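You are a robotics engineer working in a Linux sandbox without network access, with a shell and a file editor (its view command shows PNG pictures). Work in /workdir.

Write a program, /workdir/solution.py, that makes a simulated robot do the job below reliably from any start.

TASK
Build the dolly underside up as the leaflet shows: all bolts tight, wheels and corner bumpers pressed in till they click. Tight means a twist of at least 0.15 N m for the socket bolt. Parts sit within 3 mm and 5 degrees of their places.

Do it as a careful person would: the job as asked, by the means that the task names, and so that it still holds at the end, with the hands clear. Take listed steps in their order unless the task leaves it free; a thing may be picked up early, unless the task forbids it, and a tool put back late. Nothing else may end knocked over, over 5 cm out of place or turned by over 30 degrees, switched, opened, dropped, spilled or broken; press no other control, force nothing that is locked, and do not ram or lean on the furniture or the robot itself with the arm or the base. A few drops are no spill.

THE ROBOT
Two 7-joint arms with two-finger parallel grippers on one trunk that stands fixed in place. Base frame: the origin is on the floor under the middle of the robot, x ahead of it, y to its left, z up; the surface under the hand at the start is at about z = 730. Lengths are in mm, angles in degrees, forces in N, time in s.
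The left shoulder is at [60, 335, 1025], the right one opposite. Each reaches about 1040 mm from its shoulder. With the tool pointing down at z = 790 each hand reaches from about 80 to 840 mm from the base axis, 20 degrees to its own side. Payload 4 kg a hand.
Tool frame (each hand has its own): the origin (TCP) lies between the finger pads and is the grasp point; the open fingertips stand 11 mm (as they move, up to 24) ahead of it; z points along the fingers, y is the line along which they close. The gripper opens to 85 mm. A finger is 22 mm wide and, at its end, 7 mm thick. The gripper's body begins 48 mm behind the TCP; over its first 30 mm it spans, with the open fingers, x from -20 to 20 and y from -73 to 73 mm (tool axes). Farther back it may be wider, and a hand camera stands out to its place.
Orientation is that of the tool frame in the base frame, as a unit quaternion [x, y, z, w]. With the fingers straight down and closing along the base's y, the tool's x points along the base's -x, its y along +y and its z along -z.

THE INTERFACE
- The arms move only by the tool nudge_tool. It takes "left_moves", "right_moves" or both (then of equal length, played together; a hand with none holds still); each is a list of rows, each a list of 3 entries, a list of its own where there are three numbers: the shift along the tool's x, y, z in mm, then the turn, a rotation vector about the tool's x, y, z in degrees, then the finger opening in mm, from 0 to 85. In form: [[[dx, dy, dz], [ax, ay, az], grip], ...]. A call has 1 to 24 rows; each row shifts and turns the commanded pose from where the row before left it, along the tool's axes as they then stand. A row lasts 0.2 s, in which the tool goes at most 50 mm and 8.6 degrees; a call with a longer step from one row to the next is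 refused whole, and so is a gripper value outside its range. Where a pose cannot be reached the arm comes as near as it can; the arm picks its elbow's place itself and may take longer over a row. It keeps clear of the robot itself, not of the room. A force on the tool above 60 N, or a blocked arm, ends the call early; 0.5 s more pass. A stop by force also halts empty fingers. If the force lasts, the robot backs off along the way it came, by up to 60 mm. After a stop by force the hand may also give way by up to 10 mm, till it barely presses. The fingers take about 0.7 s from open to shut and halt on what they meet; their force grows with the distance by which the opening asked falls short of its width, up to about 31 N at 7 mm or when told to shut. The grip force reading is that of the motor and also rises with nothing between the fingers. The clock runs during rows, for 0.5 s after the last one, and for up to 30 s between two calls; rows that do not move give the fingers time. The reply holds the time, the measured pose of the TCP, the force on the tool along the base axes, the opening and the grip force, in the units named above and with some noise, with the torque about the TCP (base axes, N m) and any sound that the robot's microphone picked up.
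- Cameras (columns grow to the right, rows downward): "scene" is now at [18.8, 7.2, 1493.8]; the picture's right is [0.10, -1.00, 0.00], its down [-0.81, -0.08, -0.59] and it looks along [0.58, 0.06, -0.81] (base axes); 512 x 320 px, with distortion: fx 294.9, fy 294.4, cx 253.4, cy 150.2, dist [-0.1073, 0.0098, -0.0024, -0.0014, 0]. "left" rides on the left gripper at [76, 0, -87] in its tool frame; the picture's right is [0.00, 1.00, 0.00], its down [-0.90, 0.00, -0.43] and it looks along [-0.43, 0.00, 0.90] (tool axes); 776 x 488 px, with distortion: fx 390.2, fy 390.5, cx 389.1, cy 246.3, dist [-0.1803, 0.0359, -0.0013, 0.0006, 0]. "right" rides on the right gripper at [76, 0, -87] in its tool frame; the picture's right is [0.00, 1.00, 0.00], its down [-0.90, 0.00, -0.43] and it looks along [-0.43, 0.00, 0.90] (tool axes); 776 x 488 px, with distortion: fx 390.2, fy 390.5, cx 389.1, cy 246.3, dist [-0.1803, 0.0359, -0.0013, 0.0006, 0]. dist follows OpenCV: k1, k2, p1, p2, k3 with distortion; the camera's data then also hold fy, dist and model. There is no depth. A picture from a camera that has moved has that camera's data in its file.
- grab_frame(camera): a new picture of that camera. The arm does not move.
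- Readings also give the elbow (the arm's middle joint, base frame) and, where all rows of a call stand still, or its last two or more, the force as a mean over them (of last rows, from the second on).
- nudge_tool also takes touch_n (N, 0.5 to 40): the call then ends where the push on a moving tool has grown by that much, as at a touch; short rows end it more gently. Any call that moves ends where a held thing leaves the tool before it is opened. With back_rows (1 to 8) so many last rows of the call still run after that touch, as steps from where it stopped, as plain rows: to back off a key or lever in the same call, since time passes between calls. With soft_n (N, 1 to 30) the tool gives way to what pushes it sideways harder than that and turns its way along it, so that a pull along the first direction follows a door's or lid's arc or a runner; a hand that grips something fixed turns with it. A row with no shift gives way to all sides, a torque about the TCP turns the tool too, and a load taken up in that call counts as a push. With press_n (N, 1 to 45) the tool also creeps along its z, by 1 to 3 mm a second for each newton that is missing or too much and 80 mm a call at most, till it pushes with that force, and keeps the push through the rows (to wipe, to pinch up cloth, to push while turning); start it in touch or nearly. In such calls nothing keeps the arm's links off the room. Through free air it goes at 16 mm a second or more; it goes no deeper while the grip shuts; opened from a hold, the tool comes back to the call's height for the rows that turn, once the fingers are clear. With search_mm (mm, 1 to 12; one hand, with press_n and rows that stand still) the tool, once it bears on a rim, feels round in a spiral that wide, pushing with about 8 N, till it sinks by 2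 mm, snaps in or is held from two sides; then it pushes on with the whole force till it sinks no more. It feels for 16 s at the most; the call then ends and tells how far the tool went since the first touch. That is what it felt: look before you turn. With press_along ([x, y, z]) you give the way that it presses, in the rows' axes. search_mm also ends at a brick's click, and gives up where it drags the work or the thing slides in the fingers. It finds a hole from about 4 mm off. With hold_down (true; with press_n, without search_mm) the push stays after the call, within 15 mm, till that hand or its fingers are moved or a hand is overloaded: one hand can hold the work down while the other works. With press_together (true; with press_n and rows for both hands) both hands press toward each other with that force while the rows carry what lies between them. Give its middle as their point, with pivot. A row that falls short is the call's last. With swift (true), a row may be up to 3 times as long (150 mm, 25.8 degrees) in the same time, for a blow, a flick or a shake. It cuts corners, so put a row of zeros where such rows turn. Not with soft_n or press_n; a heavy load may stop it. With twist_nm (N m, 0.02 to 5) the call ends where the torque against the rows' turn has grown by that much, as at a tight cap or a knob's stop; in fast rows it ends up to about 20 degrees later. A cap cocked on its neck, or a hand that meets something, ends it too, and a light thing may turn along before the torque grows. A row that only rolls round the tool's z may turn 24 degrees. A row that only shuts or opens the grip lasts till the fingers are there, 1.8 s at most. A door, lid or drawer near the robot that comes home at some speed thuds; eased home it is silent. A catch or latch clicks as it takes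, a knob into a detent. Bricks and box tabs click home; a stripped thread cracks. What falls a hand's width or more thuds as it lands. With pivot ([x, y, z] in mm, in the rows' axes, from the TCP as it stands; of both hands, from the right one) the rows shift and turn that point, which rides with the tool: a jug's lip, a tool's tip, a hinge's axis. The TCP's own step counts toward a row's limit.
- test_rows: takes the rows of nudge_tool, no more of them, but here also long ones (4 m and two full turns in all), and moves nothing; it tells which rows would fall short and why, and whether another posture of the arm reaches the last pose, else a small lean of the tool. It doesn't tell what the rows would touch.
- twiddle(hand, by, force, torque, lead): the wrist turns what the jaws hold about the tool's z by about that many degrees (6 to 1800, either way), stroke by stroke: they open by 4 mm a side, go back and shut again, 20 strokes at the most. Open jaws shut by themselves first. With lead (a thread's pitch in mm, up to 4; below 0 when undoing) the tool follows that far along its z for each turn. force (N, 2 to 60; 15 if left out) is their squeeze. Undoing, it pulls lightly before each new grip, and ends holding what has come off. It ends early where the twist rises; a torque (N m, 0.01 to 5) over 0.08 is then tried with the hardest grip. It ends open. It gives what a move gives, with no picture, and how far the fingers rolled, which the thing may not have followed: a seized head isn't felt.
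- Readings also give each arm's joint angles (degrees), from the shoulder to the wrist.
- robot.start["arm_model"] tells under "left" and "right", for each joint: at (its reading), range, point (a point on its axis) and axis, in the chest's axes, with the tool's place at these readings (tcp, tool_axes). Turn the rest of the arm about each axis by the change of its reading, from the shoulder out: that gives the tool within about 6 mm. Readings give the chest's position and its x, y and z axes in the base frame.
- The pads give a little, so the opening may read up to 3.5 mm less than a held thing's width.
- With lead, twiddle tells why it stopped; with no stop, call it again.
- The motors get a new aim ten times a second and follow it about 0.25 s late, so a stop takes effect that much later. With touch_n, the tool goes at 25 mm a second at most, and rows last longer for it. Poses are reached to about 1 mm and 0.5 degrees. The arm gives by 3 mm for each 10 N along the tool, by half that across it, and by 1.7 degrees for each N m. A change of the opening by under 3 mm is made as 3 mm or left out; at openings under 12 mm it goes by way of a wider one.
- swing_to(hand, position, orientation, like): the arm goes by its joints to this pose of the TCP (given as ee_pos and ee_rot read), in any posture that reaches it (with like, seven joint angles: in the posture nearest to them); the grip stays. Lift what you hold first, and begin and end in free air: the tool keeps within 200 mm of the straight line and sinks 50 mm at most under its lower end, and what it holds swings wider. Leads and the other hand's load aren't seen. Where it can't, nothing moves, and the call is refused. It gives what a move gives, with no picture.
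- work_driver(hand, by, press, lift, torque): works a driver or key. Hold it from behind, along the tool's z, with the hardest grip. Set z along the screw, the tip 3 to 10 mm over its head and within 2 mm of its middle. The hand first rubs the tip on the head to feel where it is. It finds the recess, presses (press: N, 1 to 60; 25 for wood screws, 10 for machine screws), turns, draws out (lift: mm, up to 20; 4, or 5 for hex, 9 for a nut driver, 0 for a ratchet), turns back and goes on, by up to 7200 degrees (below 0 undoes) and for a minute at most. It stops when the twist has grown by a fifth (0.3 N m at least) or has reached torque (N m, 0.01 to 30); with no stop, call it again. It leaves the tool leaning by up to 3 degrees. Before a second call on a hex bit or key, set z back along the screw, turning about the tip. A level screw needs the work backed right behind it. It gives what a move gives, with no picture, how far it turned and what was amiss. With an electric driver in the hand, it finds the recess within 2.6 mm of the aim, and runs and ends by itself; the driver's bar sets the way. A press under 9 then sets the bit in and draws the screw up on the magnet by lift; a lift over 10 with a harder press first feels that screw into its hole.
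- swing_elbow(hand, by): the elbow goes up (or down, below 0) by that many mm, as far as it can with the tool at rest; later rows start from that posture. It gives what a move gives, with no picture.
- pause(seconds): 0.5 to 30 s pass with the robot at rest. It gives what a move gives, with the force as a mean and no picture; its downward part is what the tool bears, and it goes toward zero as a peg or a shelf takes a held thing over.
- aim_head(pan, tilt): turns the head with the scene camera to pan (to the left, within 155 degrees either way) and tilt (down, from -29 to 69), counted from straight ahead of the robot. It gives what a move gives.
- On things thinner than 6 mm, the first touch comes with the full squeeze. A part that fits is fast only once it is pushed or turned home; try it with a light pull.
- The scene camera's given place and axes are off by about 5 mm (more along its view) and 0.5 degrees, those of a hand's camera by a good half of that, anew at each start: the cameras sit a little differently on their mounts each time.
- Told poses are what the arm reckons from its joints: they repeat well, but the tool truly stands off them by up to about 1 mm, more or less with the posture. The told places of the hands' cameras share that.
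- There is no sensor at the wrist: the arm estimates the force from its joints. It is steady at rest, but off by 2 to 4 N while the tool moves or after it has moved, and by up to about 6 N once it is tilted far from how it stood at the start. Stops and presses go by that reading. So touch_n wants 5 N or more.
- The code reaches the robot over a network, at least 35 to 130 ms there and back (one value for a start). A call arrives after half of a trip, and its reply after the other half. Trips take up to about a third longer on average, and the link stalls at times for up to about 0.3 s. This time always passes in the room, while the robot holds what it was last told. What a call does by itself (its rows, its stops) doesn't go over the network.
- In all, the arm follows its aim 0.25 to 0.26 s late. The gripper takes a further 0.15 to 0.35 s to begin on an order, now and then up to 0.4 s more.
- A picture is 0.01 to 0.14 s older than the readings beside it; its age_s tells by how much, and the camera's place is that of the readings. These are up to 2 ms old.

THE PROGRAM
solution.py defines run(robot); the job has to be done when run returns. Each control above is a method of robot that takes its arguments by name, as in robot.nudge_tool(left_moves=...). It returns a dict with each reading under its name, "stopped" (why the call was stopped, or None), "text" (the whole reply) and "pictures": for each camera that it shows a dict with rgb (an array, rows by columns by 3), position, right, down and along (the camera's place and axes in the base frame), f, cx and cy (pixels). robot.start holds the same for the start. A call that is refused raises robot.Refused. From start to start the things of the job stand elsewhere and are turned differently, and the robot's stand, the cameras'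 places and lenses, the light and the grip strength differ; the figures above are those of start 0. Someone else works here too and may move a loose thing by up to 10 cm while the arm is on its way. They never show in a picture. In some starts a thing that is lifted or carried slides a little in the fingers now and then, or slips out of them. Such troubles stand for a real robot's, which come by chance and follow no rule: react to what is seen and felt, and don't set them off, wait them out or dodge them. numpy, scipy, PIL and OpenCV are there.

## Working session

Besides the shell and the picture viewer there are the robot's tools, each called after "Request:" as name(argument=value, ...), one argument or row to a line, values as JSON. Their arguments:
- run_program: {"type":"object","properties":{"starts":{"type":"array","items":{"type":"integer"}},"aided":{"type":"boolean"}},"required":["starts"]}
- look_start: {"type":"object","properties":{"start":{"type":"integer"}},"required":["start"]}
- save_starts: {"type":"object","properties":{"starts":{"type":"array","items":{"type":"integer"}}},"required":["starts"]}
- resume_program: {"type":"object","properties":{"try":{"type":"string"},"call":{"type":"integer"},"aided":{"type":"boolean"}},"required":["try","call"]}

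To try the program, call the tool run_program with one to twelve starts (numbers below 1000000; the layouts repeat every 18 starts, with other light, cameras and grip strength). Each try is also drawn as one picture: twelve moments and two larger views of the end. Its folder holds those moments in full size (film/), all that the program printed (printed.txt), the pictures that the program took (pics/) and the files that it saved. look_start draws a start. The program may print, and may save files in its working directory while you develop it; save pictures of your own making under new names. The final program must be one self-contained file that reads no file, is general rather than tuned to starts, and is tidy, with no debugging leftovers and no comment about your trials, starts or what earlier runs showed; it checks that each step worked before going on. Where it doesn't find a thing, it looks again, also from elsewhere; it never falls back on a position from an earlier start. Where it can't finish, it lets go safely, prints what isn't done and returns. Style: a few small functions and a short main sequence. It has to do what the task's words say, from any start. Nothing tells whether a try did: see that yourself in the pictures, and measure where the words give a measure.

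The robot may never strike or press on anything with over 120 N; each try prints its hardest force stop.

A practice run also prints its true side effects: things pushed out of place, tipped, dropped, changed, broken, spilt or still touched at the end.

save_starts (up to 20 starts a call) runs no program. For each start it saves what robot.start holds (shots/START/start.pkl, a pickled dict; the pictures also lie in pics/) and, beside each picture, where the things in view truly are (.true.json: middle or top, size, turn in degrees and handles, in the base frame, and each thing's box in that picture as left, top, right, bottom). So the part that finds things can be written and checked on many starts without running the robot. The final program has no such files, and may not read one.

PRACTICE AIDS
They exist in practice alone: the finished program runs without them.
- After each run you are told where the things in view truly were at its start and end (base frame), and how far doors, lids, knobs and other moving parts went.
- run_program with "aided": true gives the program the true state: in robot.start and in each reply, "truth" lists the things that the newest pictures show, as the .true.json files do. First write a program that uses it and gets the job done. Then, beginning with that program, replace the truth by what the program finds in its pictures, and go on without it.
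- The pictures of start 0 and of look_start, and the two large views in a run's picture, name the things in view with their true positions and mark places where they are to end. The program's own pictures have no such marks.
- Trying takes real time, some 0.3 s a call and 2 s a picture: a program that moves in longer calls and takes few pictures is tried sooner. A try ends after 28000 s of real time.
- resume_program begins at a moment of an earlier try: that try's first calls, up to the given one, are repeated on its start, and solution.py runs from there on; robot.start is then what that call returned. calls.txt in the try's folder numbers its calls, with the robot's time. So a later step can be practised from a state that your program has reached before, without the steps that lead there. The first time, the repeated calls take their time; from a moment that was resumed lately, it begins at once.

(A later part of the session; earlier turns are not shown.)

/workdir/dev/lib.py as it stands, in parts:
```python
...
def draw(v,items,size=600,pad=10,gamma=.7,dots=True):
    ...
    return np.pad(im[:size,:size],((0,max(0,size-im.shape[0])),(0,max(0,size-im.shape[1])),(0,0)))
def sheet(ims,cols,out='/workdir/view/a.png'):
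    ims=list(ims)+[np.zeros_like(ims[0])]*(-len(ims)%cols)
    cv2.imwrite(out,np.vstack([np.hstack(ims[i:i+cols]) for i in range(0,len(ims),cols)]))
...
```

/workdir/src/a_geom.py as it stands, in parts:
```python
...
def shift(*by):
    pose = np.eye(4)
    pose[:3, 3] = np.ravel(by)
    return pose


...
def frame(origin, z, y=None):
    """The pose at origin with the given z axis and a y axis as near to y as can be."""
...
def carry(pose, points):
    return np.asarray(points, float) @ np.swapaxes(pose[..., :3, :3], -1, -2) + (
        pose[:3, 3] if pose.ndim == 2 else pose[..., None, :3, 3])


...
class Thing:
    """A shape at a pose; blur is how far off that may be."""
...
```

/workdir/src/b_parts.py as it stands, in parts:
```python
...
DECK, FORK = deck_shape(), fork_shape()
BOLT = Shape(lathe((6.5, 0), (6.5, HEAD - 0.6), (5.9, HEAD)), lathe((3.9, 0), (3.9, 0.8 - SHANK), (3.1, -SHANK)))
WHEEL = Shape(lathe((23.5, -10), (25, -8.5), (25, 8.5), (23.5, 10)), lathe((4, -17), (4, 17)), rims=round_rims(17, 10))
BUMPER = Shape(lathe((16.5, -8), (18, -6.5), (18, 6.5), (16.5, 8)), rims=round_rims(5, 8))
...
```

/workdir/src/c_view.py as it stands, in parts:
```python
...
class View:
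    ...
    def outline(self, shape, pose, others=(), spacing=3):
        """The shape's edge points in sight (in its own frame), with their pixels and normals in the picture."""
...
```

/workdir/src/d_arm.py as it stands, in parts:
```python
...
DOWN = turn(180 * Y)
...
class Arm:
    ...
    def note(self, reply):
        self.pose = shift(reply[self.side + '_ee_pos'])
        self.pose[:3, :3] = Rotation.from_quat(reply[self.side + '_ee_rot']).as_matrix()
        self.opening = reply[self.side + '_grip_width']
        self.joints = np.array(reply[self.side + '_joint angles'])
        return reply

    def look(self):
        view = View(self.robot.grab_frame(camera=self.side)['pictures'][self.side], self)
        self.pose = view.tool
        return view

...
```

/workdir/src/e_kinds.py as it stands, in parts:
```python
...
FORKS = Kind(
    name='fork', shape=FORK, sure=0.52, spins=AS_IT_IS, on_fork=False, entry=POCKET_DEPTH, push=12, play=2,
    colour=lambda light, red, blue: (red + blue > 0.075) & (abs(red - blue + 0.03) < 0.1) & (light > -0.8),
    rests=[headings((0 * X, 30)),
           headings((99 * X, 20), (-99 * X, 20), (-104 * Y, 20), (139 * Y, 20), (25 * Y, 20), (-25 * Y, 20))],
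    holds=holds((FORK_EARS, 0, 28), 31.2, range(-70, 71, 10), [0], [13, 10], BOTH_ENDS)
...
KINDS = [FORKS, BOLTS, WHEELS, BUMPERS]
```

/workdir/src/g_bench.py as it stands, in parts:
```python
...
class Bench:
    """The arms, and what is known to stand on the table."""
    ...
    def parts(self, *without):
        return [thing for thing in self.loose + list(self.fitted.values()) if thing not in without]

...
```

```bash
cd /workdir && cut -c1-230 runs/013_start3/log.txt | grep -vE "identify|> (pick|put_in|take_aim|examine)" | head -190
```

```text
[1 6] swing_to left {} [400.1, 500.4, 1030.1] F [0.6, 0.6, -0.2] w 85.1 
[2 21] swing_to right {} [400.2, -499.6, 1030.2] F [-1.2, -0.4, -1.1] w 85.1 
[27 46] < calibrate ([535.3   0.4 760.1],0.71) [-0.8  1.3  6.4 -0.2  0.1 -0. ]
[54 79] < calibrate ([533.9   0.2 760. ],0.71) [-1.8 -2.  -1.2  0.   0.4 -0.5]
[54 79] stock wh[692.  417.9 747.1]/21 wh[548.5 460.4 749. ]/21 wh[339.2 460.2 748. ]/21 wh[442.  462.8 753.2]/39 bu[ 517.3 -402.7  750.9]/4 bu[ 588.  -433.3  751. ]/4 bu[ 380.7 -456.   748.5]/44 bu[ 365.6 -322.5  750.4]/2 fo[642.
[54 79] > install fork (1,-1)
[54 79]  < choose Plan(right 2.7 at [393.8 254.4 763.7] tilt 1>0 w31.2 hold [20.   0.  38.3] to [592.9 -85.5 755.1])
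[60 98]  < examine [392.9 255.6 763.8]/1
[66 108]  < pick w 30.8 miss [-0.3  0.   0. ]
[69 113]    locate fork 0.58 [0.2 0.5 0.5 0.2 0.2 0.1]
[69 113]    locate deck 0.72 [-0.4 -0.1  0.2  0.   0.1 -0.1]
[69 113]   < take_aim [ 591.9 -105.6  794.1]
[72 117]   nudge_tool right {'press_n': 12} [592.9, -105.6, 794.0] F [-2.8, -2.7, 5.2] w 30.8 
[74 120]  < put_in False
[77 121]   locate fork 0.70 [-0.5  0.   0.  -0.1  0.4 -0.1]
[77 121]  < seated [592.2 -85.6 755.1]
[77 121] > install fork (-1,1)
[77 121]  < choose Plan(left 2.5 at [632.9 224.4 763.6] tilt 0>0 w31.2 hold [-20.    0.   38.3] to [476.3  86.1 755. ])
[85 132]  < examine [632.6 224.  763.5]/0
[91 143]  < pick w 31.1 miss [0.2 0.  0.1]
[95 152]    locate fork 0.58 [-1.1 -0.1  1.5 -1.2 -1.8  0.6]
[95 152]    locate deck 0.74 [ 0.7 -0.2  0.2 -0.   0.1  0. ]
[95 152]   < take_aim [477.4 106.2 795.8]
[98 155]   nudge_tool left {'press_n': 12} [477.5, 105.5, 794.6] F [0.3, -1.5, 0.3] w 31.1 
[100 158]  < put_in False
[103 159]   locate fork 0.57 [ 1.2 -0.5 -1.4 -0.8  0.1 -0.1]
[103 159]  < seated [477.5  85.4 753.5]
[103 159] > install wheel (1,-1)
[103 159]  < choose Plan(left 3.6 at [442.  462.8 753.2] tilt 21>30 w50 hold [ 0.   0.  12.7] to [ 592.9 -105.5  790.1])
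[109 166]  < examine [442.  462.8 753. ]/39
[115 176]  < pick w 49.6 miss [-0.6  0.   0.3]
[119 185]    locate wheel 0.66 [ 0.4  0.3 -1.2  1.1 -0.2  0.4]
[119 185]    locate fork 0.42 [-0.1  0.8  0.9 -0.3 -0.3 -0.2]
[119 185]   < take_aim [ 586.6 -105.1  801.2]
[122 188]   nudge_tool left {'press_n': 12} [586.5, -105.1, 806.1] F [-1.6, 1.4, -0.7] w 49.6 
[124 191]  < put_in False
[124 191]  > click_home wheel (1,-1)
[124 191]   > press_on [ 592.9 -105.5  790.1]/90 38
[130 203]    nudge_tool right {'press_n': 38} [593.3, -104.6, 837.4] F [-0.9, -2.0, -0.8] w 0.0 
[131 204]   < press_on (right,-1.80,False)
[131 204]   > press_on [ 592.9 -105.5  790.1]/90 45
[135 209]    nudge_tool right {'press_n': 45} [593.9, -105.1, 837.4] F [-0.1, -1.1, -0.4] w 0.0 
[136 210]   < press_on (right,-1.80,False)
[136 210]  < click_home right
[136 210] > install wheel (-1,1)
[136 210]  < choose Plan(left 4.7 at [548.5 460.4 749. ] tilt 39>30 w50 hold [ 4.   0.  12.7] to [476.2 106.1 789.9])
[144 220]  < examine [548.6 462.2 748.6]/23
[150 231]  < pick w 49.6 miss [ 0.2  0.  -0. ]
[153 236]    locate wheel 0.85 [ 1.   0.3 -2.3  0.  -0.8 -0.2]
[153 236]    locate fork 0.86 [-0.1  0.2  0.1  0.  -0.2  0.2]
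[153 236]   < take_aim [485.9 106.1 796.4]
[156 239]   nudge_tool left {'press_n': 12} [485.7, 105.7, 804.1] F [1.5, -0.1, 0.8] w 49.6 
[158 242]  < put_in False
[158 242]  > click_home wheel (-1,1)
[158 242]   > press_on [476.2 106.1 789.9]/90 38
[162 246]    nudge_tool left {'press_n': 38} [477.2, 105.8, 837.9] F [-0.1, -0.7, 2.2] w 0.0 
[163 248]   < press_on (left,-1.12,False)
[163 248]   > press_on [476.2 106.1 789.9]/90 45
[167 252]    nudge_tool left {'press_n': 45} [476.8, 106.4, 837.7] F [0.6, 1.3, 2.1] w 0.0 
[168 253]   < press_on (left,-1.32,False)
[168 253]  < click_home left
[168 253] > install bumper (1,-1)
[168 253]  < choose Plan(right 4.0 at [ 588.  -433.3  751. ] tilt 4>0 w34 hold [ 0.  0. 20.] to [ 633.  -142.4  768.2])
[176 265]  < examine [ 588.2 -433.6  750.9]/4
[182 275]  < pick w 32.5 miss [ 0.1  0.  -0.7]
[185 279]    locate bumper 0.58 [-2.6 -0.1  3.9  1.9  1.  -0.1]
[185 279]    locate deck 0.74 [-0.2 -0.   0.  -0.1  0.3 -0.1]
[185 279]   < take_aim [ 631.3 -139.9  791.3]
[188 282]   nudge_tool right {'press_n': 16} [632.0, -141.2, 802.5] F [-3.5, -2.5, 7.4] w 32.8 
[189 292]   nudge_tool right {'press_n': 16, 'search_mm': 3} [629.5, -142.8, 790.0] F [-0.5, -0.1, 0.0] w 36.1 the right tool went since the first touch: [-2.5, -1.9, -12.3] | stopped in row 2 (right hand): it sank and bears again
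[191 294]  < put_in False
[191 294]  > click_home bumper (1,-1)
[191 294]   > press_on [ 633.  -142.4  768.2]/0 38
[195 299]    nudge_tool right {'press_n': 38} [633.2, -142.3, 800.9] F [0.1, -1.8, 3.6] w 0.0 
[196 300]   < press_on (right,0.65,False)
[196 300]   > press_on [ 633.  -142.4  768.2]/0 45
[200 304]    nudge_tool right {'press_n': 45} [633.0, -142.6, 801.0] F [0.4, -2.0, 4.9] w 0.0 
[201 305]   < press_on (right,0.75,False)
[201 305]  < click_home right
[201 305] > install bumper (-1,1)
[201 305]  < choose Plan(right 4.3 at [ 517.3 -402.7  750.9] tilt 4>0 w34 hold [ 0.  0. 20.] to [436.1 143.  767.9])
[207 312]  < examine [ 517.5 -402.7  750.7]/3
[213 322]  < pick w 32.5 miss [ 0.2  0.  -0.3]
[216 327]    locate bumper 0.53 [-2.8  0.1  4.1  0.7  0.4 -0.1]
[216 327]    locate deck 0.72 [ 0.5  0.3  0.3 -0.1 -0.1 -0. ]
[216 327]   < take_aim [435.6 146.  791.7]
[219 330]   nudge_tool right {'press_n': 16} [435.5, 146.2, 803.5] F [-1.8, -4.5, 9.6] w 32.8 
[220 337]   nudge_tool right {'press_n': 16, 'search_mm': 3} [436.4, 142.7, 789.4] F [-0.9, -1.5, 1.4] w 36.1 the right tool went since the first touch: [1.0, -3.8, -14.0] | stopped in row 2 (right hand): it sank and bears again, 
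[222 340]  < put_in False
[222 340]  > click_home bumper (-1,1)
[222 340]   > press_on [436.1 143.  767.9]/0 38
[226 345]    nudge_tool right {'press_n': 38} [436.6, 143.4, 801.0] F [0.2, -2.5, 4.2] w 0.0 
[227 346]   < press_on (right,1.01,False)
[227 346]   > press_on [436.1 143.  767.9]/0 45
[231 350]    nudge_tool right {'press_n': 45} [436.2, 143.7, 801.1] F [-0.9, -2.7, 3.7] w 0.0 
[232 351]   < press_on (right,1.11,False)
[232 351]  < click_home right
[232 351] > install fork (-1,-1)
[232 351]  < choose Plan(left 2.6 at [642.3 300.5 763.6] tilt 10>10 w31.2 hold [-24.6   0.   34.4] to [476.9 -85.9 755.1])
[240 365]  < examine [641.1 300.1 764.1]/1
[246 375]  < pick w 31.1 miss [-0.1  0.  -0.4]
[249 379]    locate fork 0.45 [-0.7  0.4  0.5 -0.1 -0.1  0.1]
[249 379]    locate deck 0.71 [-0.2 -0.7  0.2  0.2  0.  -0.2]
[249 379]   < take_aim [ 476.7 -105.3  793.4]
[252 382]   nudge_tool left {'press_n': 12} [476.7, -105.8, 799.1] F [-1.7, 2.3, 7.3] w 31.1 
[253 396]   nudge_tool left {'press_n': 12, 'search_mm': 3} [478.1, -104.8, 794.0] F [1.2, 0.4, 0.2] w 31.1 the left tool went since the first touch: [1.1, 1.2, -5.1] | stopped in row 2 (left hand): it sank and bears again, or is 
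[255 399]  < put_in False
[258 400]   locate fork 0.52 [ 0.8 -0.7  0.3 -0.3  0.6 -0.1]
[258 400]  < seated [477.4 -86.7 755.4]
[258 400] > install bolt (-1,-1)
[258 400]  < choose Plan(left 6.4 at [348.1  61.  748.5] tilt 8>65 w13 hold [-9.6  0.  22.8] to [476.8 -58.9 767.1])
[264 414]  < examine [348.7  61.7 748.1]/75
[270 424]  < pick w 12.9 miss [ 0.5  0.  -0.1]
[274 431]    locate bolt 0.85 [-0.7  0.3  0.6 -0.1 -1.7 -0.2]
[274 431]    locate fork 0.68 [ 0.1 -2.1  0.2 -0.1 -0.1  0.2]
[274 431]   < take_aim [486.3 -44.7 782.7]
[277 434]   nudge_tool left {'press_n': 8} [486.5, -44.7, 790.0] F [0.9, 0.1, 1.2] w 12.9 
[278 452]   nudge_tool left {'press_n': 8, 'search_mm': 3} [487.0, -43.4, 781.9] F [2.6, -2.1, 7.9] w 12.9 the left tool went since the first touch: [0.6, 0.4, -1.1]
[280 455]  < put_in False
[280 455]  > tighten (-1,-1)
[286 460]    locate bolt 0.65 [ 0.7 -0.1  0.5  1.   0.4 -0.1]
[286 460]    locate bolt 0.50 [0.9 0.3 0.1 1.8 1.1 0.2]
[286 460]    locate bolt 0.47 [ 0.7  0.1  0.8  0.4  0.1 -0.3]
[286 460]   < seated [477.6 -59.1 767.5]
[291 525]   twiddle left {'by': 1800} [477.4, -59.1, 786.0] F [0.0, -0.1, -1.5] w 19.6 fingers rolled: 830.0 | strokes: 6
[298 532]    locate bolt 0.71 [ 0.3 -0.2 -1.6  1.9 -0.7  0.5]
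[298 532]    locate bolt 0.69 [ 0.4 -0.   1.3  1.5  0.1  0.7]
[298 532]    locate bolt 0.52 [0.3 0.1 0.3 0.2 0.  0.1]
[298 532]   < seated [477.  -59.2 765.5]
[303 597]   twiddle left {'by': 1800} [477.7, -59.5, 788.9] F [0.7, 1.0, -0.1] w 20.4 fingers rolled: 840.0 | strokes: 6
[310 604]    locate bolt 0.42 [1.  0.7 0.  0.  1.  0.2]
[310 604]    locate bolt 0.71 [ 0.4 -0.4 -1.4  1.  -0.2  0.3]
[310 604]    locate bolt 0.72 [ 0.5 -0.2  1.6  1.   0.1  0.2]
[310 604]   < seated [477.3 -59.2 761.6]
[315 683]   twiddle left {'by': 1800} [476.9, -59.0, 788.2] F [-0.3, 0.0, -0.7] w 18.8 fingers rolled: 661.0 | strokes: 8 | stopped: the twist at the wrist rose to the torque asked for
[316 684]   > press_on [476.8 -58.9 756.1]/0 8
[320 688]    nudge_tool left {'press_n': 8} [476.8, -58.8, 795.3] F [0.5, 1.5, -0.3] w 0.0 
[321 689]   < press_on (left,3.15,False)
[327 693]    locate bolt 0.43 [ 0.3 -0.2  0.4 -0.2  0.6  0.2]
[327 693]    locate bolt 0.62 [-0.2 -0.6 -2.6  1.2 -1.   0.4]
[327 693]    locate bolt 0.70 [-0.1 -0.3  0.1  1.6  0.4  0.1]
[327 693]   < seated [476.7 -59.3 760.2]
[332 710]   twiddle left {'by': 1800} [476.6, -59.8, 787.4] F [-1.2, 1.0, -0.9] w 18.8 fingers rolled: 2.0 | strokes: 2 | stopped: the twist at the wrist rose to the torque asked for
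[333 711]   > press_on [476.8 -58.9 756.1]/0 8
[337 715]    nudge_tool left {'press_n': 8} [477.1, -58.5, 795.1] F [-0.7, 1.0, 0.5] w 0.0 
[338 716]   < press_on (left,2.95,False)
[344 719]    locate bolt 0.44 [ 0.6 -0.3  0.5  0.5  0.8  0.1]
[344 719]    locate bolt 0.68 [ 0.1 -0.7 -2.3  1.7 -1.4  0.4]
[344 719]    locate bolt 0.77 [ 0.  -0.6  0.5  1.3  0.2  0.1]
[344 719]   < seated [476.8 -59.6 760.5]
[349 785]   twiddle left {'by': 1800} [477.4, -59.8, 788.4] F [0.0, 0.8, -0.9] w 18.5 fingers rolled: 169.0 | strokes: 9 | stopped: the twist at the wrist rose to the torque asked for
[350 786]   > press_on [476.8 -58.9 756.1]/0 8
[354 790]    nudge_tool left {'press_n': 8} [477.0, -58.1, 795.3] F [0.0, 1.7, -1.0] w 0.0 
[355 792]   < press_on (left,3.15,False)
[361 797]    locate bolt 0.43 [ 0.9 -0.4  0.  -0.6 -0.1  0.1]
[361 797]    locate bolt 0.70 [ 0.3 -0.7 -2.5  1.6 -1.5  0.2]
[361 797]    locate bolt 0.74 [ 0.2 -0.5  0.2  1.5  0.4 -0.1]
[361 797]   < seated [477.  -59.5 760.2]
[366 813]   twiddle left {'by': 1800} [477.1, -59.9, 787.5] F [0.4, 0.8, -1.6] w 18.8 fingers rolled: 11.0 | strokes: 2 | stopped: the twist at the wrist rose to the torque asked for
[367 814]   > press_on [476.8 -58.9 756.1]/0 8
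[371 819]    nudge_tool left {'press_n': 8} [477.0, -58.9, 795.3] F [0.1, 1.8, 0.1] w 0.0 
[372 820]   < press_on (left,3.15,False)
[378 823]    locate bolt 0.38 [ 0.7 -0.3  0.3 -0.3 -0.3  0. ]
[378 823]    locate bolt 0.54 [ 0.1 -0.8 -2.2  1.5 -1.3  0.4]
[378 823]    locate bolt 0.67 [ 0.2 -0.5  0.1  1.7  0.7  0.4]
[378 823]   < seated [477.1 -59.5 760.2]
[383 839]   twiddle left {'by': 1800} [477.2, -60.2, 787.4] F [0.5, 1.1, -0.1] w 18.8 fingers rolled: 11.0 | strokes: 2 | stopped: the twist at the wrist rose to the torque asked for
[384 840]   > press_on [476.8 -58.9 756.1]/0 8
[388 845]    nudge_tool left {'press_n': 8} [477.4, -59.1, 795.0] F [0.7, 0.2, -0.8] w 0.0 
[389 846]   < press_on (left,2.85,False)
[389 846]   TROUBLE the bolt does not get tight
[389 846] > recover bolt (-1,-1) 0
[439 902]   locate bolt 0.39 [ 0.3 -0.7  0.9  0.3 -0.4  0. ]
[439 902]   locate bolt 0.57 [ 0.3 -0.9 -2.4 -1.7  0.5 -0.3]
[439 902]   locate bolt 0.67 [ 0.4 -0.9 -0.2  0.6 -0.5  0. ]
[439 902]  < seated [477.1 -59.8 759.9]
[439 902]  stock wh[693.7 417.5 747. ]/20 wh[339.2 462.2 747.4]/20 bu[ 380.4 -457.3  747.2]/38 bu[ 365.5 -322.7  750.4]/2 fo[477.2 -86.6 778. ]/1 bo[ 374.1 -386.9  748.4]/75 bo[ 345.  -273.8  748.3]/75 bo[ 357.7 -108.   748.2]/75
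```

```bash
cd /workdir && cat > dev/rec.py <<'E'
import pickle,sys
def load(run):
    f=open(f'/workdir/runs/{run}/rec.pkl','rb'); out=[]
    try:
        while 1: out.append(pickle.load(f))
    except EOFError: return out
if __name__=='__main__':
    R=load(sys.argv[1])
    for a in sys.argv[2:]:
        lo,hi=(list(map(int,a.split('-')))*2)[:2]
        for n in range(lo,hi+1):
            name,k,d=R[n]; side=k.get('hand') or k.get('camera') or ('left' if 'left_moves' in k else 'right')
            if name in('grab_frame','test_rows') or isinstance(d,str): print(n,name,side); continue
            rows=k.get(side+'_moves',[])
            print(n,name,side,len(rows),{a:b for a,b in k.items() if 'moves' not in a and a not in('press_along','like','orientation')},d['clock'],d[side+'_ee_pos'],'F',d[side+'_wrist_force'],d.get(side+'_mean force'),'T',d[side+'_torque'],'w',d[side+'_grip_width'],d[side+'_grasp_force'],(d['stopped'] or '')[:70])
        print()
E
python dev/rec.py 013_start3 120-122 128-131 275-279 318-321; python - <<'E'
import sys; sys.path.insert(0,'/workdir/dev')
from rec import *
R=load('013_start3'); print({k for r in R[1:] if not isinstance(r[2],str) for k in r[2]}); print(R[130][2]['text'])
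E
```

```text
120 nudge_tool left 2 {} 186.1 [585.7, -105.2, 822.9] F [-1.7, 1.3, -0.7] None T [-0.26, 0.06, -0.42] w 49.6 33.8 
121 nudge_tool left 3 {'touch_n': 10} 187.3 [586.9, -105.3, 817.3] F [-1.2, 2.6, -0.7] None T [-0.31, 0.14, -0.41] w 49.6 33.8 
122 nudge_tool left 2 {'press_n': 12} 188.4 [586.5, -105.1, 806.1] F [-1.6, 1.4, -0.7] [-1.04, 1.48, -0.64] T [-0.17, 0.01, -0.21] w 49.6 33.7 

128 nudge_tool right 16 {} 200.7 [594.1, -106.4, 863.5] F [0.4, -1.8, -1.6] None T [0.21, 0.16, 0.02] w 0.0 19.7 
129 nudge_tool right 5 {'touch_n': 10} 202.4 [593.0, -104.8, 849.4] F [-1.1, -0.8, -1.0] None T [-0.05, -0.2, 0.0] w 0.0 20.6 
130 nudge_tool right 2 {'press_n': 38} 203.4 [593.3, -104.6, 837.4] F [-0.9, -2.0, -0.8] [-0.77, -1.48, -0.99] T [0.23, -0.07, 0.22] w 0.0 19.9 
131 nudge_tool right 2 {} 204.4 [592.5, -105.9, 864.3] F [-0.9, 0.6, -1.6] None T [-0.13, -0.15, -0.16] w 0.0 19.5 

275 nudge_tool left 2 {} 432.1 [487.2, -43.5, 800.5] F [2.1, 1.0, 0.7] None T [-0.02, 0.16, 0.0] w 12.9 33.7 
276 nudge_tool left 3 {'touch_n': 10} 433.3 [485.9, -44.9, 793.8] F [0.5, 0.3, 1.1] None T [0.19, 0.26, 0.1] w 12.9 33.7 
277 nudge_tool left 2 {'press_n': 8} 434.3 [486.5, -44.7, 790.0] F [0.9, 0.1, 1.2] [0.92, -0.12, 0.96] T [0.19, 0.37, -0.13] w 12.9 33.7 
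278 nudge_tool left 2 {'press_n': 8, 'search_mm': 3} 451.8 [487.0, -43.4, 781.9] F [2.6, -2.1, 7.9] [0.66, 0.32, 7.55] T [-0.13, 0.34, -0.17] w 12.9 34.2 
279 nudge_tool left 1 {} 453.6 [487.0, -43.4, 782.0] F [1.3, 0.4, 0.4] [1.36, 0.31, 0.49] T [-0.01, 0.3, -0.21] w 21.6 0.0 

318 nudge_tool left 4 {} 685.4 [476.7, -58.8, 816.0] F [0.8, 1.1, -0.8] [0.68, 1.18, -1.05] T [0.03, 0.5, -0.01] w 0.0 27.6 
319 nudge_tool left 5 {'touch_n': 10} 687.0 [477.2, -59.1, 802.1] F [0.6, 1.1, -0.5] None T [-0.11, 0.27, 0.04] w 0.0 27.1 
320 nudge_tool left 2 {'press_n': 8} 688.1 [476.8, -58.8, 795.3] F [0.5, 1.5, -0.3] [0.29, 1.05, 0.22] T [-0.34, 0.29, 0.18] w 0.0 26.9 
321 nudge_tool left 2 {} 689.1 [477.1, -59.4, 817.5] F [0.7, 1.0, -0.7] None T [-0.08, 0.16, -0.1] w 0.0 27.5 

{'right_joint angles', 'pictures', "right joints allow a turn about the tool's z of", 'left_ee_rot', 'left_grasp_force', 'head pan, tilt', 'stopped in row 2 (right hand)', 'right_mean force', 'stopped in row 2 (left hand)', 'right_grip_width', 'right_grasp_force', 'left_wrist_force', 'left_grip_width', 'left_elbow', 'right_ee_rot', 'the right tool went since the first touch', 'text', 'left_mean force', 'clock', "left joints allow a turn about the tool's z of", 'strokes', 'the left tool went since the first touch', 'right_wrist_force', 'right_elbow', 'chest position', 'left_torque', 'stopped', 'left_ee_pos', 'fingers rolled', 'left_joint angles', 'taken', 'right_torque', 'chest axes', 'right_ee_pos', 'every row is in reach'}
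clock: 203.4
left_ee_pos: [398.4, 499.9, 1028.9]
left_ee_rot: [-0.343, 0.939, -0.001, 0.0]
left_wrist_force: [-1.3, 1.7, -0.6]
left_mean force: [-1.32, 1.69, -0.5]
left_torque: [-0.08, -0.01, -0.09]
left_grip_width: 64.7
left_grasp_force: 0.1
left_joint angles: [-34.9, 11.5, -9.6, 97.1, 1.9, 71.7, 164.8]
left_elbow: [125.1, 382.1, 1437.1]
right_ee_pos: [593.3, -104.6, 837.4]
right_ee_rot: [0.381, 0.925, -0.002, -0.001]
right_wrist_force: [-0.9, -2.0, -0.8]
right_mean force: [-0.77, -1.48, -0.99]
right_torque: [0.23, -0.07, 0.22]
right_grip_width: 0.0
right_grasp_force: 19.9
right_joint angles: [2.7, 55.1, -42.7, 72.3, 37.4, 66.7, 87.7]
right_elbow: [403.1, -321.0, 1269.0]
right joints allow a turn about the tool's z of: [320.0, -100.0]
chest position: [-0.2, 0.0, 1024.8]
chest axes: [[1.0, 0.0, 0.0], [0.0, 1.0, 0.0], [0.0, 0.0, 1.0]]
head pan, tilt: [0.1, 56.9]
```

View /workdir/runs/013_start3/film.png

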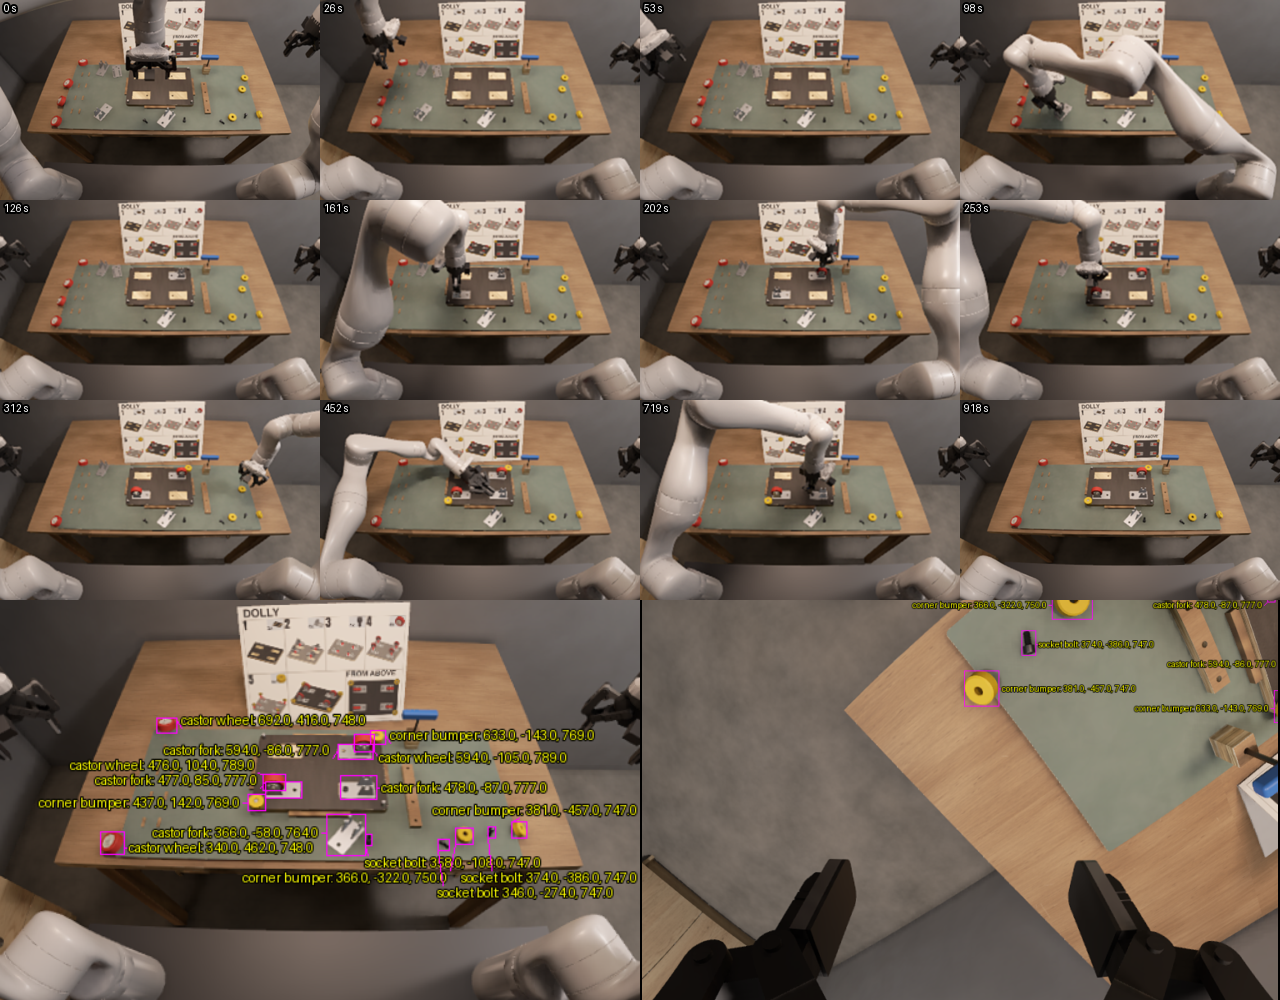

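```bash
cd /workdir && grep stock runs/013_start3/log.txt | cut -c1-900; grep stock runs/013_start0/log.txt | cut -c1-900; grep -E "^\[(8[0-9]|9[0-2]) " runs/013_start0/log.txt | grep -v Plan | cut -c1-200; python dev/rec.py 013_start0 86-92; ls runs/013_start0/*.pkl runs/013_start3/*.pkl
```

```text
[54 79] stock wh[692.  417.9 747.1]/21 wh[548.5 460.4 749. ]/21 wh[339.2 460.2 748. ]/21 wh[442.  462.8 753.2]/39 bu[ 517.3 -402.7  750.9]/4 bu[ 588.  -433.3  751. ]/4 bu[ 380.7 -456.   748.5]/44 bu[ 365.6 -322.5  750.4]/2 fo[642.3 300.5 763.6]/0 fo[632.9 224.4 763.6]/0 fo[363.6 -28.5 764.2]/1 fo[393.8 254.4 763.7]/1 bo[ 373.8 -386.7  748.3]/76 bo[ 344.9 -273.7  748. ]/77 bo[348.1  61.  748.5]/73 bo[ 357.4 -107.9  748.2]/75
[439 902]  stock wh[693.7 417.5 747. ]/20 wh[339.2 462.2 747.4]/20 bu[ 380.4 -457.3  747.2]/38 bu[ 365.5 -322.7  750.4]/2 fo[477.2 -86.6 778. ]/1 bo[ 374.1 -386.9  748.4]/75 bo[ 345.  -273.8  748.3]/75 bo[ 357.7 -108.   748.2]/75
[54 65] stock wh[692.8 466.7 758.5]/2 wh[517.9 485.4 758.3]/1 wh[373.  294.8 758.5]/2 wh[448.9 290.  758.4]/1 bu[ 394.6 -130.6  749.7]/1 bu[ 607.9 -295.2  752.3]/9 bu[382.2 -31.4 750.1]/2 bu[ 385.5 -217.5  750. ]/2 fo[679.6 337.  763.8]/0 fo[773.3 323.7 752.4]/1 fo[415.8  92.1 764.1]/1 fo[372.9 206.3 764.5]/2 bo[ 509.3 -405.4  741.7]/126 bo[ 399.3 -311.4  748.4]/74 bo[ 442.9 -220.2  747.8]/78 bo[ 503.2 -329.   748. ]/77
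[141 180]  stock wh[692.6 466.5 758.5]/1 wh[517.8 485.3 758.3]/1 wh[373.4 295.  758.4]/2 wh[449.1 290.2 758.4]/1 bu[ 394.5 -130.4  750.2]/3 bu[ 607.8 -295.2  752.5]/10 bu[382.1 -31.5 749.9]/2 bu[ 385.4 -217.5  750.1]/2 fo[679.7 336.7 763.5]/0 fo[772.9 323.7 753. ]/2 fo[420.6 184.4 764.6]/2 bo[ 509.5 -405.5  741.7]/126 bo[ 442.8 -220.5  747.8]/78 bo[ 399.4 -311.3  748.6]/73 bo[ 503.4 -329.1  747.8]/78
[83 111]   < identify (0.87,[373.1 206.7 764.3]/2)
[83 111]  < examine [373.1 206.7 764.3]/2
[89 122]  < pick w 31.0 miss [0.1 0.  0.1]
[91 124]    nudge_tool right {} [509.2, 162.8, 827.3] F [-1.1, 1.4, 1.5] w 0.0 stopped in row 5 (right hand): the held thing left the tool; the commanded pose is now the measured one
[91 124]    TROUBLE stopped in row 5 (right hand): the held thing left the tool; the commanded pose is now the measured one
[91 124] > recover fork (-1,1) 0
86 nudge_tool right 9 {'touch_n': 10} 116.5 [373.9, 224.5, 791.3] F [-0.6, 0.5, 0.3] None T [-0.11, -0.02, -0.02] w 44.3 0.1 
87 nudge_tool right 4 {'touch_n': 10} 118.0 [373.6, 224.4, 781.0] F [1.6, 0.8, 0.5] None T [-0.21, 0.36, 0.12] w 44.3 0.2 
88 nudge_tool right 1 {} 119.7 [373.6, 224.2, 780.6] F [2.6, 1.5, 0.8] [2.44, 1.46, 0.87] T [-0.09, 0.5, 0.11] w 31.0 31.1 
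89 nudge_tool right 7 {'touch_n': 20} 121.7 [373.2, 224.8, 802.0] F [-0.2, 1.1, -1.8] None T [-0.11, 0.04, 0.03] w 31.0 30.5 
90 test_rows right
91 nudge_tool right 7 {} 123.5 [509.2, 162.8, 827.3] F [-1.1, 1.4, 1.5] None T [-0.21, -0.12, -0.04] w 0.0 23.8 stopped in row 5 (right hand): the held thing left the tool; the comma
92 nudge_tool right 1 {} 124.7 [509.2, 162.8, 826.4] F [-0.7, 0.9, 0.9] [-0.79, 1.22, 1.16] T [-0.1, 0.07, -0.03] w 6.1 0.1 

runs/013_start0/rec.pkl
runs/013_start0/state141.pkl
runs/013_start0/state179.pkl
runs/013_start0/state54.pkl
runs/013_start0/state77.pkl
runs/013_start3/rec.pkl
runs/013_start3/state103.pkl
runs/013_start3/state136.pkl
runs/013_start3/state168.pkl
runs/013_start3/state201.pkl
runs/013_start3/state232.pkl
runs/013_start3/state258.pkl
runs/013_start3/state54.pkl
runs/013_start3/state77.pkl
```

```bash
cd /workdir && python - <<'E'
import cv2,glob,numpy as np
ims=[]
for f in sorted(glob.glob('runs/013_start3/film/*.png')):
    im=cv2.imread(f); h,w=im.shape[:2]; c=im[int(h*.4):int(h*.72),int(w*.35):int(w*.7)]; c=cv2.resize(c,(400,230),interpolation=cv2.INTER_CUBIC); cv2.putText(c,f[-12:],(5,20),0,.6,(0,255,255),2); ims.append(c)
cv2.imwrite('view/a.png',np.vstack([np.hstack(ims[i:i+4]) for i in (0,4,8)]))
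E
```

```text
(no output)
```

View /workdir/view/a.png

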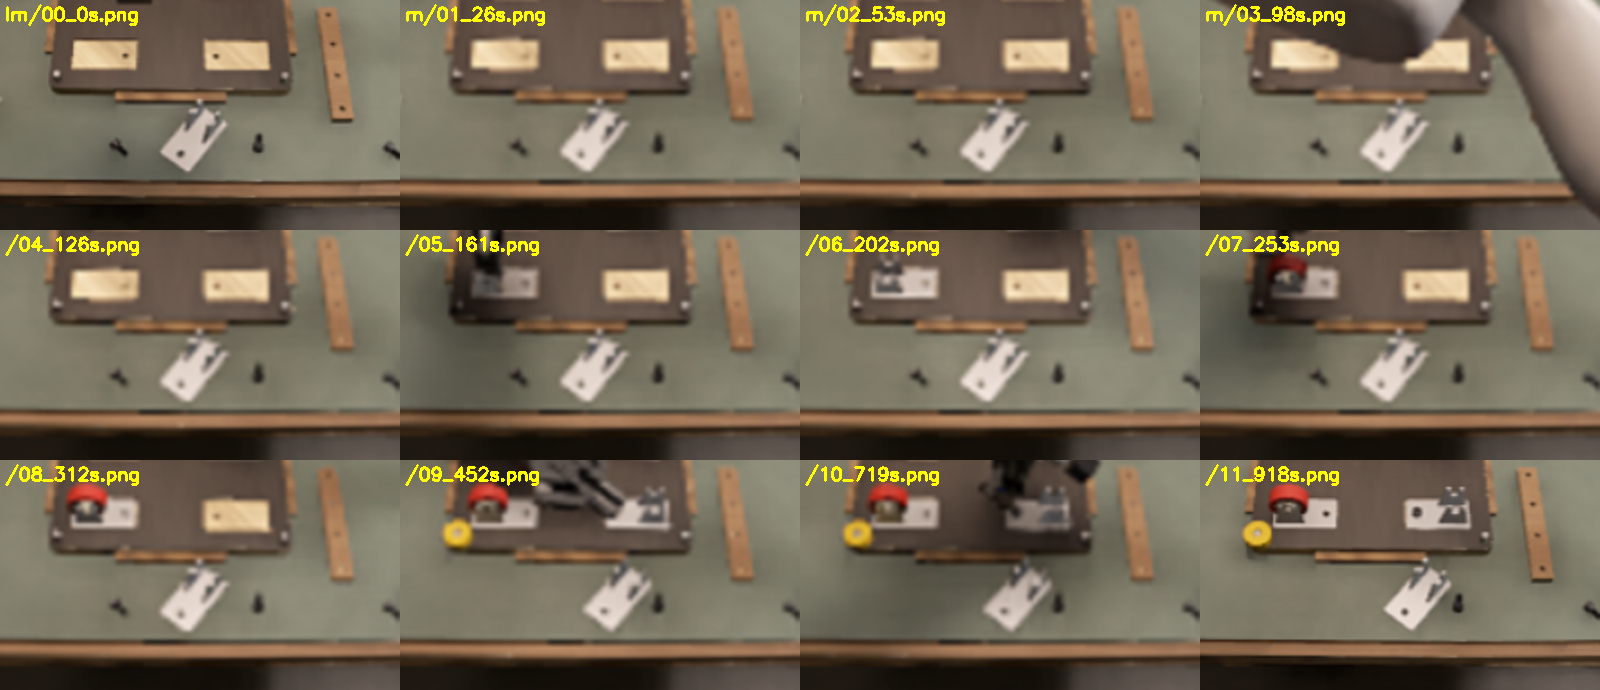

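```bash
cd /workdir && cat >> dev/lib.py <<'E'
import os
sys.path.insert(0,'/workdir/dev')
from rec import load as load_rec
KN={k.name:k for k in KINDS}
class Run:
    """Offline access to a recorded try."""
    def __init__(s,run):
        s.dir=f'/workdir/runs/{run}'; s.R=load_rec(run); s.states=sorted(int(f.split('state')[-1][:-4]) for f in glob.glob(s.dir+'/state*.pkl'))
    def picture(s,n):
        side,p=list(s.R[n][2]['pictures'].items())[0]
        return side,dict(p,rgb=cv2.imread(f'{s.dir}/pics/{n:03d}_{side}.png')[:,:,::-1].copy())
    def reading(s,n):
        return next(s.R[i][2] for i in range(n,0,-1) if 'left_ee_pos' in s.R[i][2])
    def bench(s,n,robot=None):
        st=pickle.load(open(f'{s.dir}/state{max([m for m in s.states if m<=n] or s.states[:1])}.pkl','rb'))
        B=Bench(robot or types.SimpleNamespace(start=s.R[0])); B.deck=Thing(DECK,st['deck'])
        B.loose=[Thing(KN[k].shape,p) for k,p in st['loose']]; B.fitted={(KN[k],c):Thing(KN[k].shape,p) for (k,c),p in st['fitted'].items()}; B.done={(KN[k],c) for k,c in st['done']}
        for a,x in zip(B.arms,st['arms']): a.lens,a.lens_error,a.mat,a.grip=x; a.note(s.reading(n))
        return B
    def view(s,n,B=None):
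        B=B or s.bench(n); side,p=s.picture(n); a=B.arms[side=='right']; a.note(s.reading(n))
        a.robot=types.SimpleNamespace(grab_frame=lambda camera:{'pictures':{camera:p}}); v=B.look(a); v.key=n,side; return v
    def shots(s,lo=0,hi=10**9): return [n for n in range(max(lo,1),min(hi+1,len(s.R))) if s.R[n][0]=='grab_frame' and s.R[n][1]['camera']!='scene']
    def views(s,lo,hi):
        B=s.bench(lo); return [s.view(n,B) for n in s.shots(lo,hi)]
def whole(v,items=(),scale=.66,rot=True):
    im=cv2.resize(v.rgb[:,:,::-1],None,fx=scale,fy=scale,interpolation=cv2.INTER_AREA if scale<1 else cv2.INTER_CUBIC)
    for (sh,T),c in zip(items,[(0,255,0)]*99):
        for u in v.outline(sh,T,spacing=3/scale)[1]: cv2.circle(im,tuple(np.round((u+.5)*scale-.5).astype(int)),0,c,-1)
    if rot: im=im[::-1,::-1].copy()
    cv2.putText(im,str(v.key),(5,18),0,.55,(0,255,255),2); return im
E
cat > dev/pics.py <<'E'
# pics.py run lo hi [scale]: the hand pictures of a try with the known things drawn in
exec(open('/workdir/dev/lib.py').read())
r=Run(sys.argv[1]); lo,hi=int(sys.argv[2]),int(sys.argv[3]); sc=float(sys.argv[4]) if len(sys.argv)>4 else .66
B=r.bench(lo); sheet([whole(v,[(t.shape,t.pose) for t in B.parts()],sc) for v in r.views(lo,hi)],int(1600/776/sc+.01))
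E
python dev/pics.py 013_start3 233 274
```

```text
[ WARN:0@0.410] global loadsave.cpp:275 findDecoder imread_('/workdir/runs/013_start3/pics/237_left.png'): can't open/read file: check file path/integrity
Traceback (most recent call last):
  File "/workdir/dev/pics.py", line 4, in <module>
    B=r.bench(lo); sheet([whole(v,[(t.shape,t.pose) for t in B.parts()],sc) for v in r.views(lo,hi)],int(1600/776/sc+.01))
                                                                                     ~~~~~~~^^^^^^^
  File "<string>", line 75, in views
  File "<string>", line 71, in view
  File "<string>", line 61, in picture
TypeError: 'NoneType' object is not subscriptable
```

View /workdir/view/a.png

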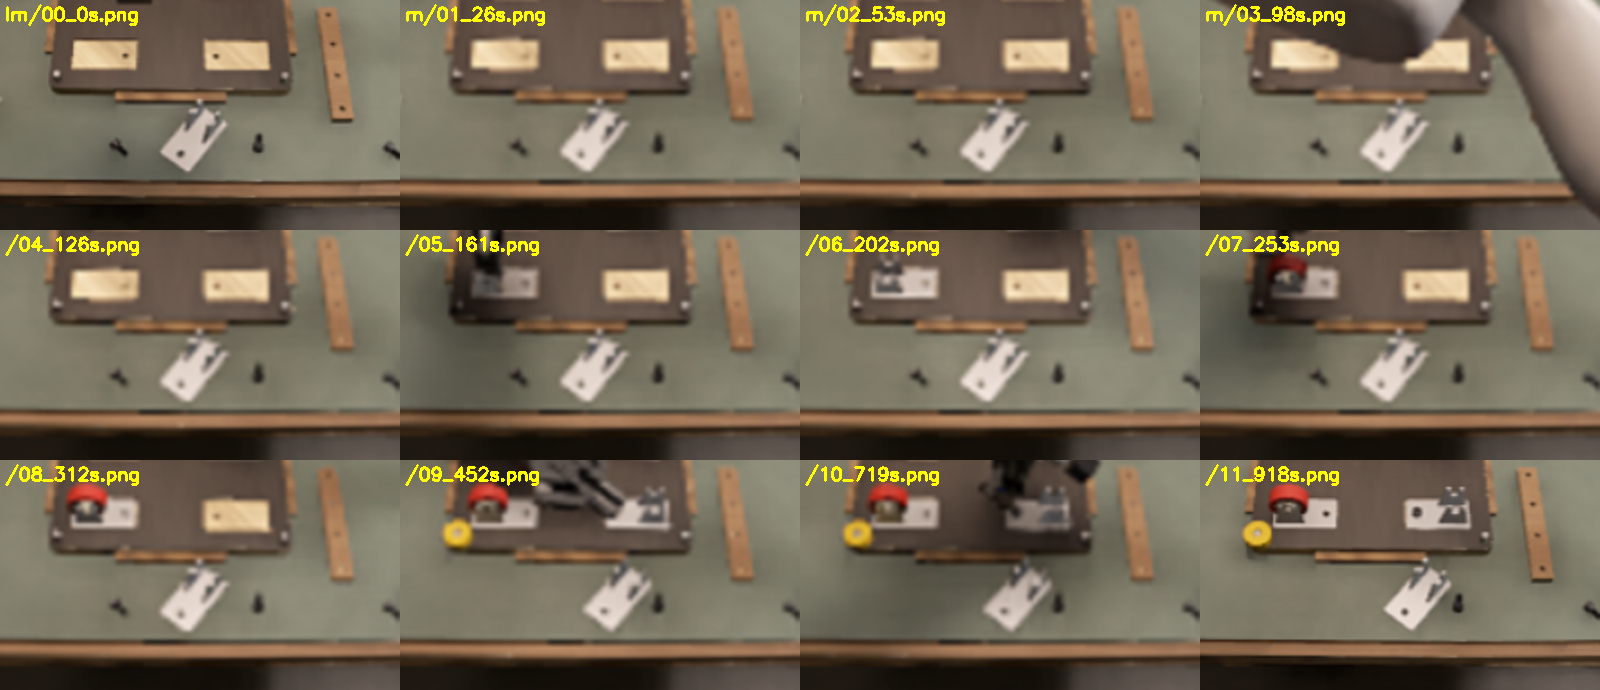

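```bash
cd /workdir && ls runs/013_start3/pics/*.png | xargs -n1 basename | tr '\n' ' '; grep -n grab runs/013_start3/calls.txt | cut -d: -f2 | cut -d' ' -f1 | tr '\n' ' '
```

```text
000_left.png 000_right.png 000_scene.png 005_scene.png 008_left.png 011_left.png 015_left.png 019_left.png 022_left.png 025_left.png 029_left.png 033_left.png 040_right.png 044_right.png 047_right.png 051_right.png 054_right.png 057_right.png 061_right.png 065_right.png 069_right.png 073_right.png 084_right.png 093_right.png 099_left.png 102_left.png 115_left.png 123_left.png 127_left.png 130_left.png 142_left.png 167_left.png 170_left.png 180_left.png 202_right.png 205_right.png 215_right.png 236_right.png 240_right.png 249_right.png 272_left.png 275_left.png 285_left.png 295_left.png 298_left.png 301_left.png 312_left.png 322_left.png 325_left.png 335_left.png 338_left.png 348_left.png 351_left.png 366_left.png 369_left.png 383_left.png 387_left.png 402_left.png 405_left.png 419_left.png 422_left.png 443_left.png 446_left.png 449_left.png 452_left.png 455_left.png 459_left.png 462_left.png 467_right.png 470_right.png 473_right.png 476_right.png 479_right.png 482_right.png 485_right.png 3 6 9 12 15 18 21 24 27 33 36 39 42 45 48 51 54 57 60 69 77 82 85 95 103 106 109 119 141 144 153 173 176 185 204 207 216 237 240 249 258 261 264 274 283 286 295 298 307 310 324 327 341 344 358 361 375 378 398 401 404 407 410 413 416 421 424 427 430 433 436 439 
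```

```bash
cd /workdir && python - <<'E'
s=open('dev/lib.py').read()
s=s.replace("""        return side,dict(p,rgb=cv2.imread(f'{s.dir}/pics/{n:03d}_{side}.png')[:,:,::-1].copy())""","""        files=sorted((f for f in glob.glob(s.dir+'/pics/*.png') if '/000_' not in f),key=lambda f:int(os.path.basename(f).split('_')[0]))
        grabs=[i for i in range(1,len(s.R)) if s.R[i][0]=='grab_frame']
        return side,dict(p,rgb=cv2.imread(files[grabs.index(n)-len(grabs)])[:,:,::-1].copy())""")
open('dev/lib.py','w').write(s)
E
python dev/pics.py 013_start3 233 274
```

```text
(no output)
```

View /workdir/view/a.png

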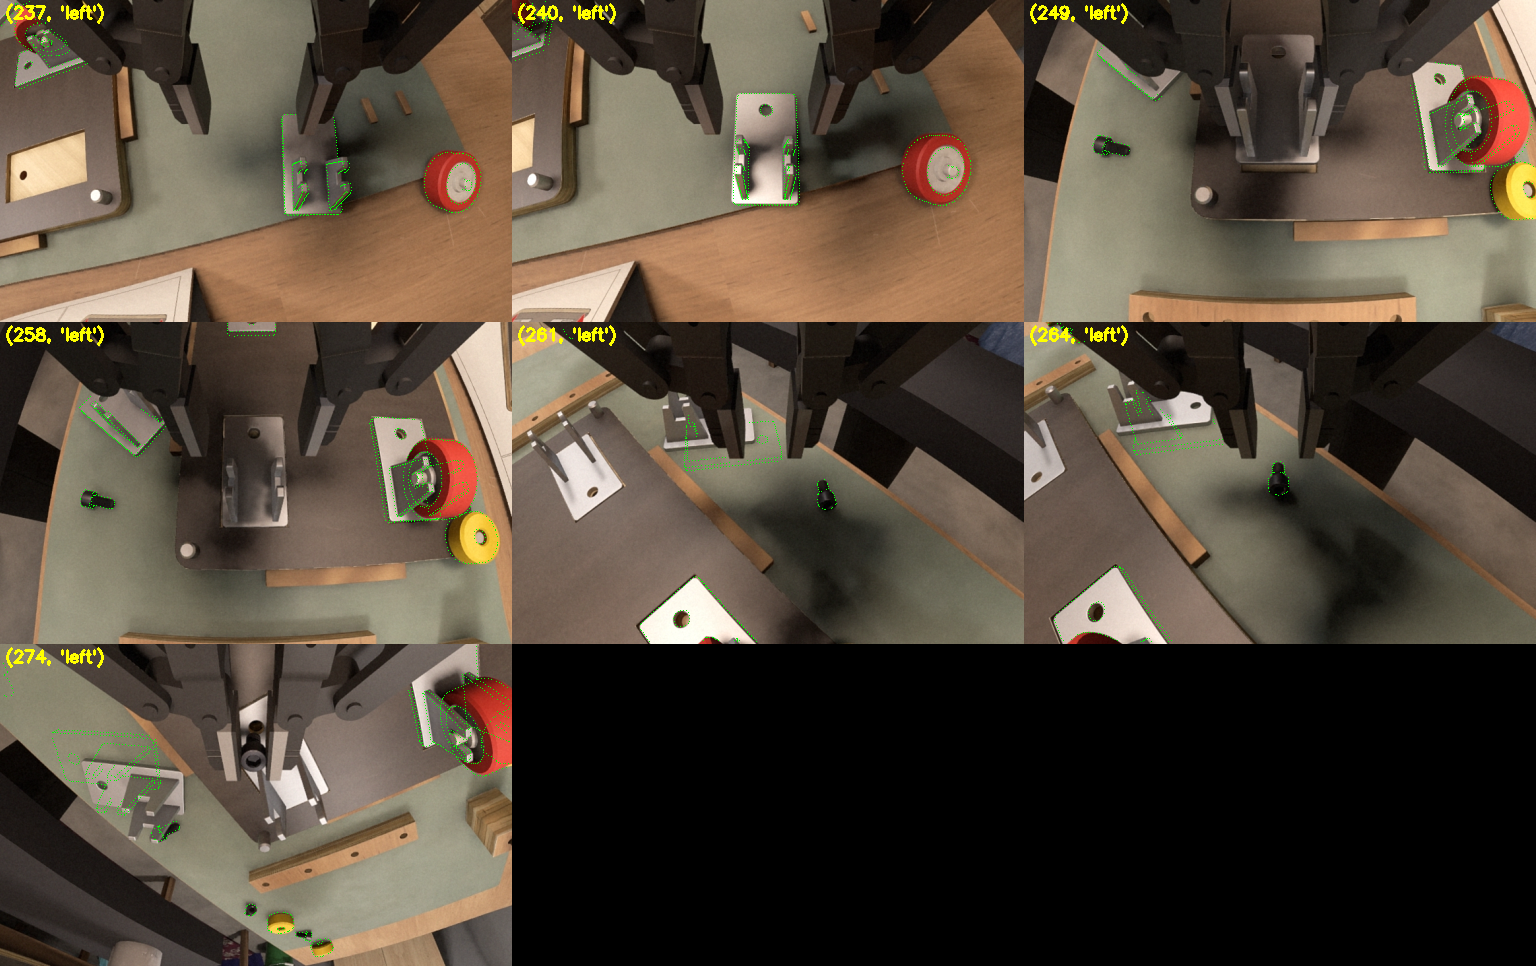

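```bash
cd /workdir && cat > dev/t12.py <<'E'
exec(open('/workdir/dev/lib.py').read())
ims=[]
for run,n,sh,hold in [('013_start3',185,BUMPER,shift(0,0,20)@DOWN),('013_start3',216,BUMPER,shift(0,0,20)@DOWN),('013_start3',119,WHEEL,None),('013_start3',153,WHEEL,None),('013_start0',159,WHEEL,None),('013_start3',274,BOLT,None)]:
    r=Run(run); v=r.view(n); 
    if sh is WHEEL:
        B=r.bench(n); c=(1,-1) if n!=153 else (-1,1); T=frame(carry(v.tool,(4 if n==153 else 0,0,12.7)),X); items=[(sh,T),(FORK,B.fitted[FORKS,c].pose)]
    elif sh is BOLT: items=[(sh,frame(carry(v.tool,(-9.6,0,22.8)),Z)),(FORK,r.bench(n).fitted[FORKS,(-1,-1)].pose)]
    else: items=[(sh,v.tool@hold)]
    ims.append(draw(v,items,500,25)[::-1,::-1])
sheet(ims,3)
E
python dev/t12.py
```

```text
(no output)
```

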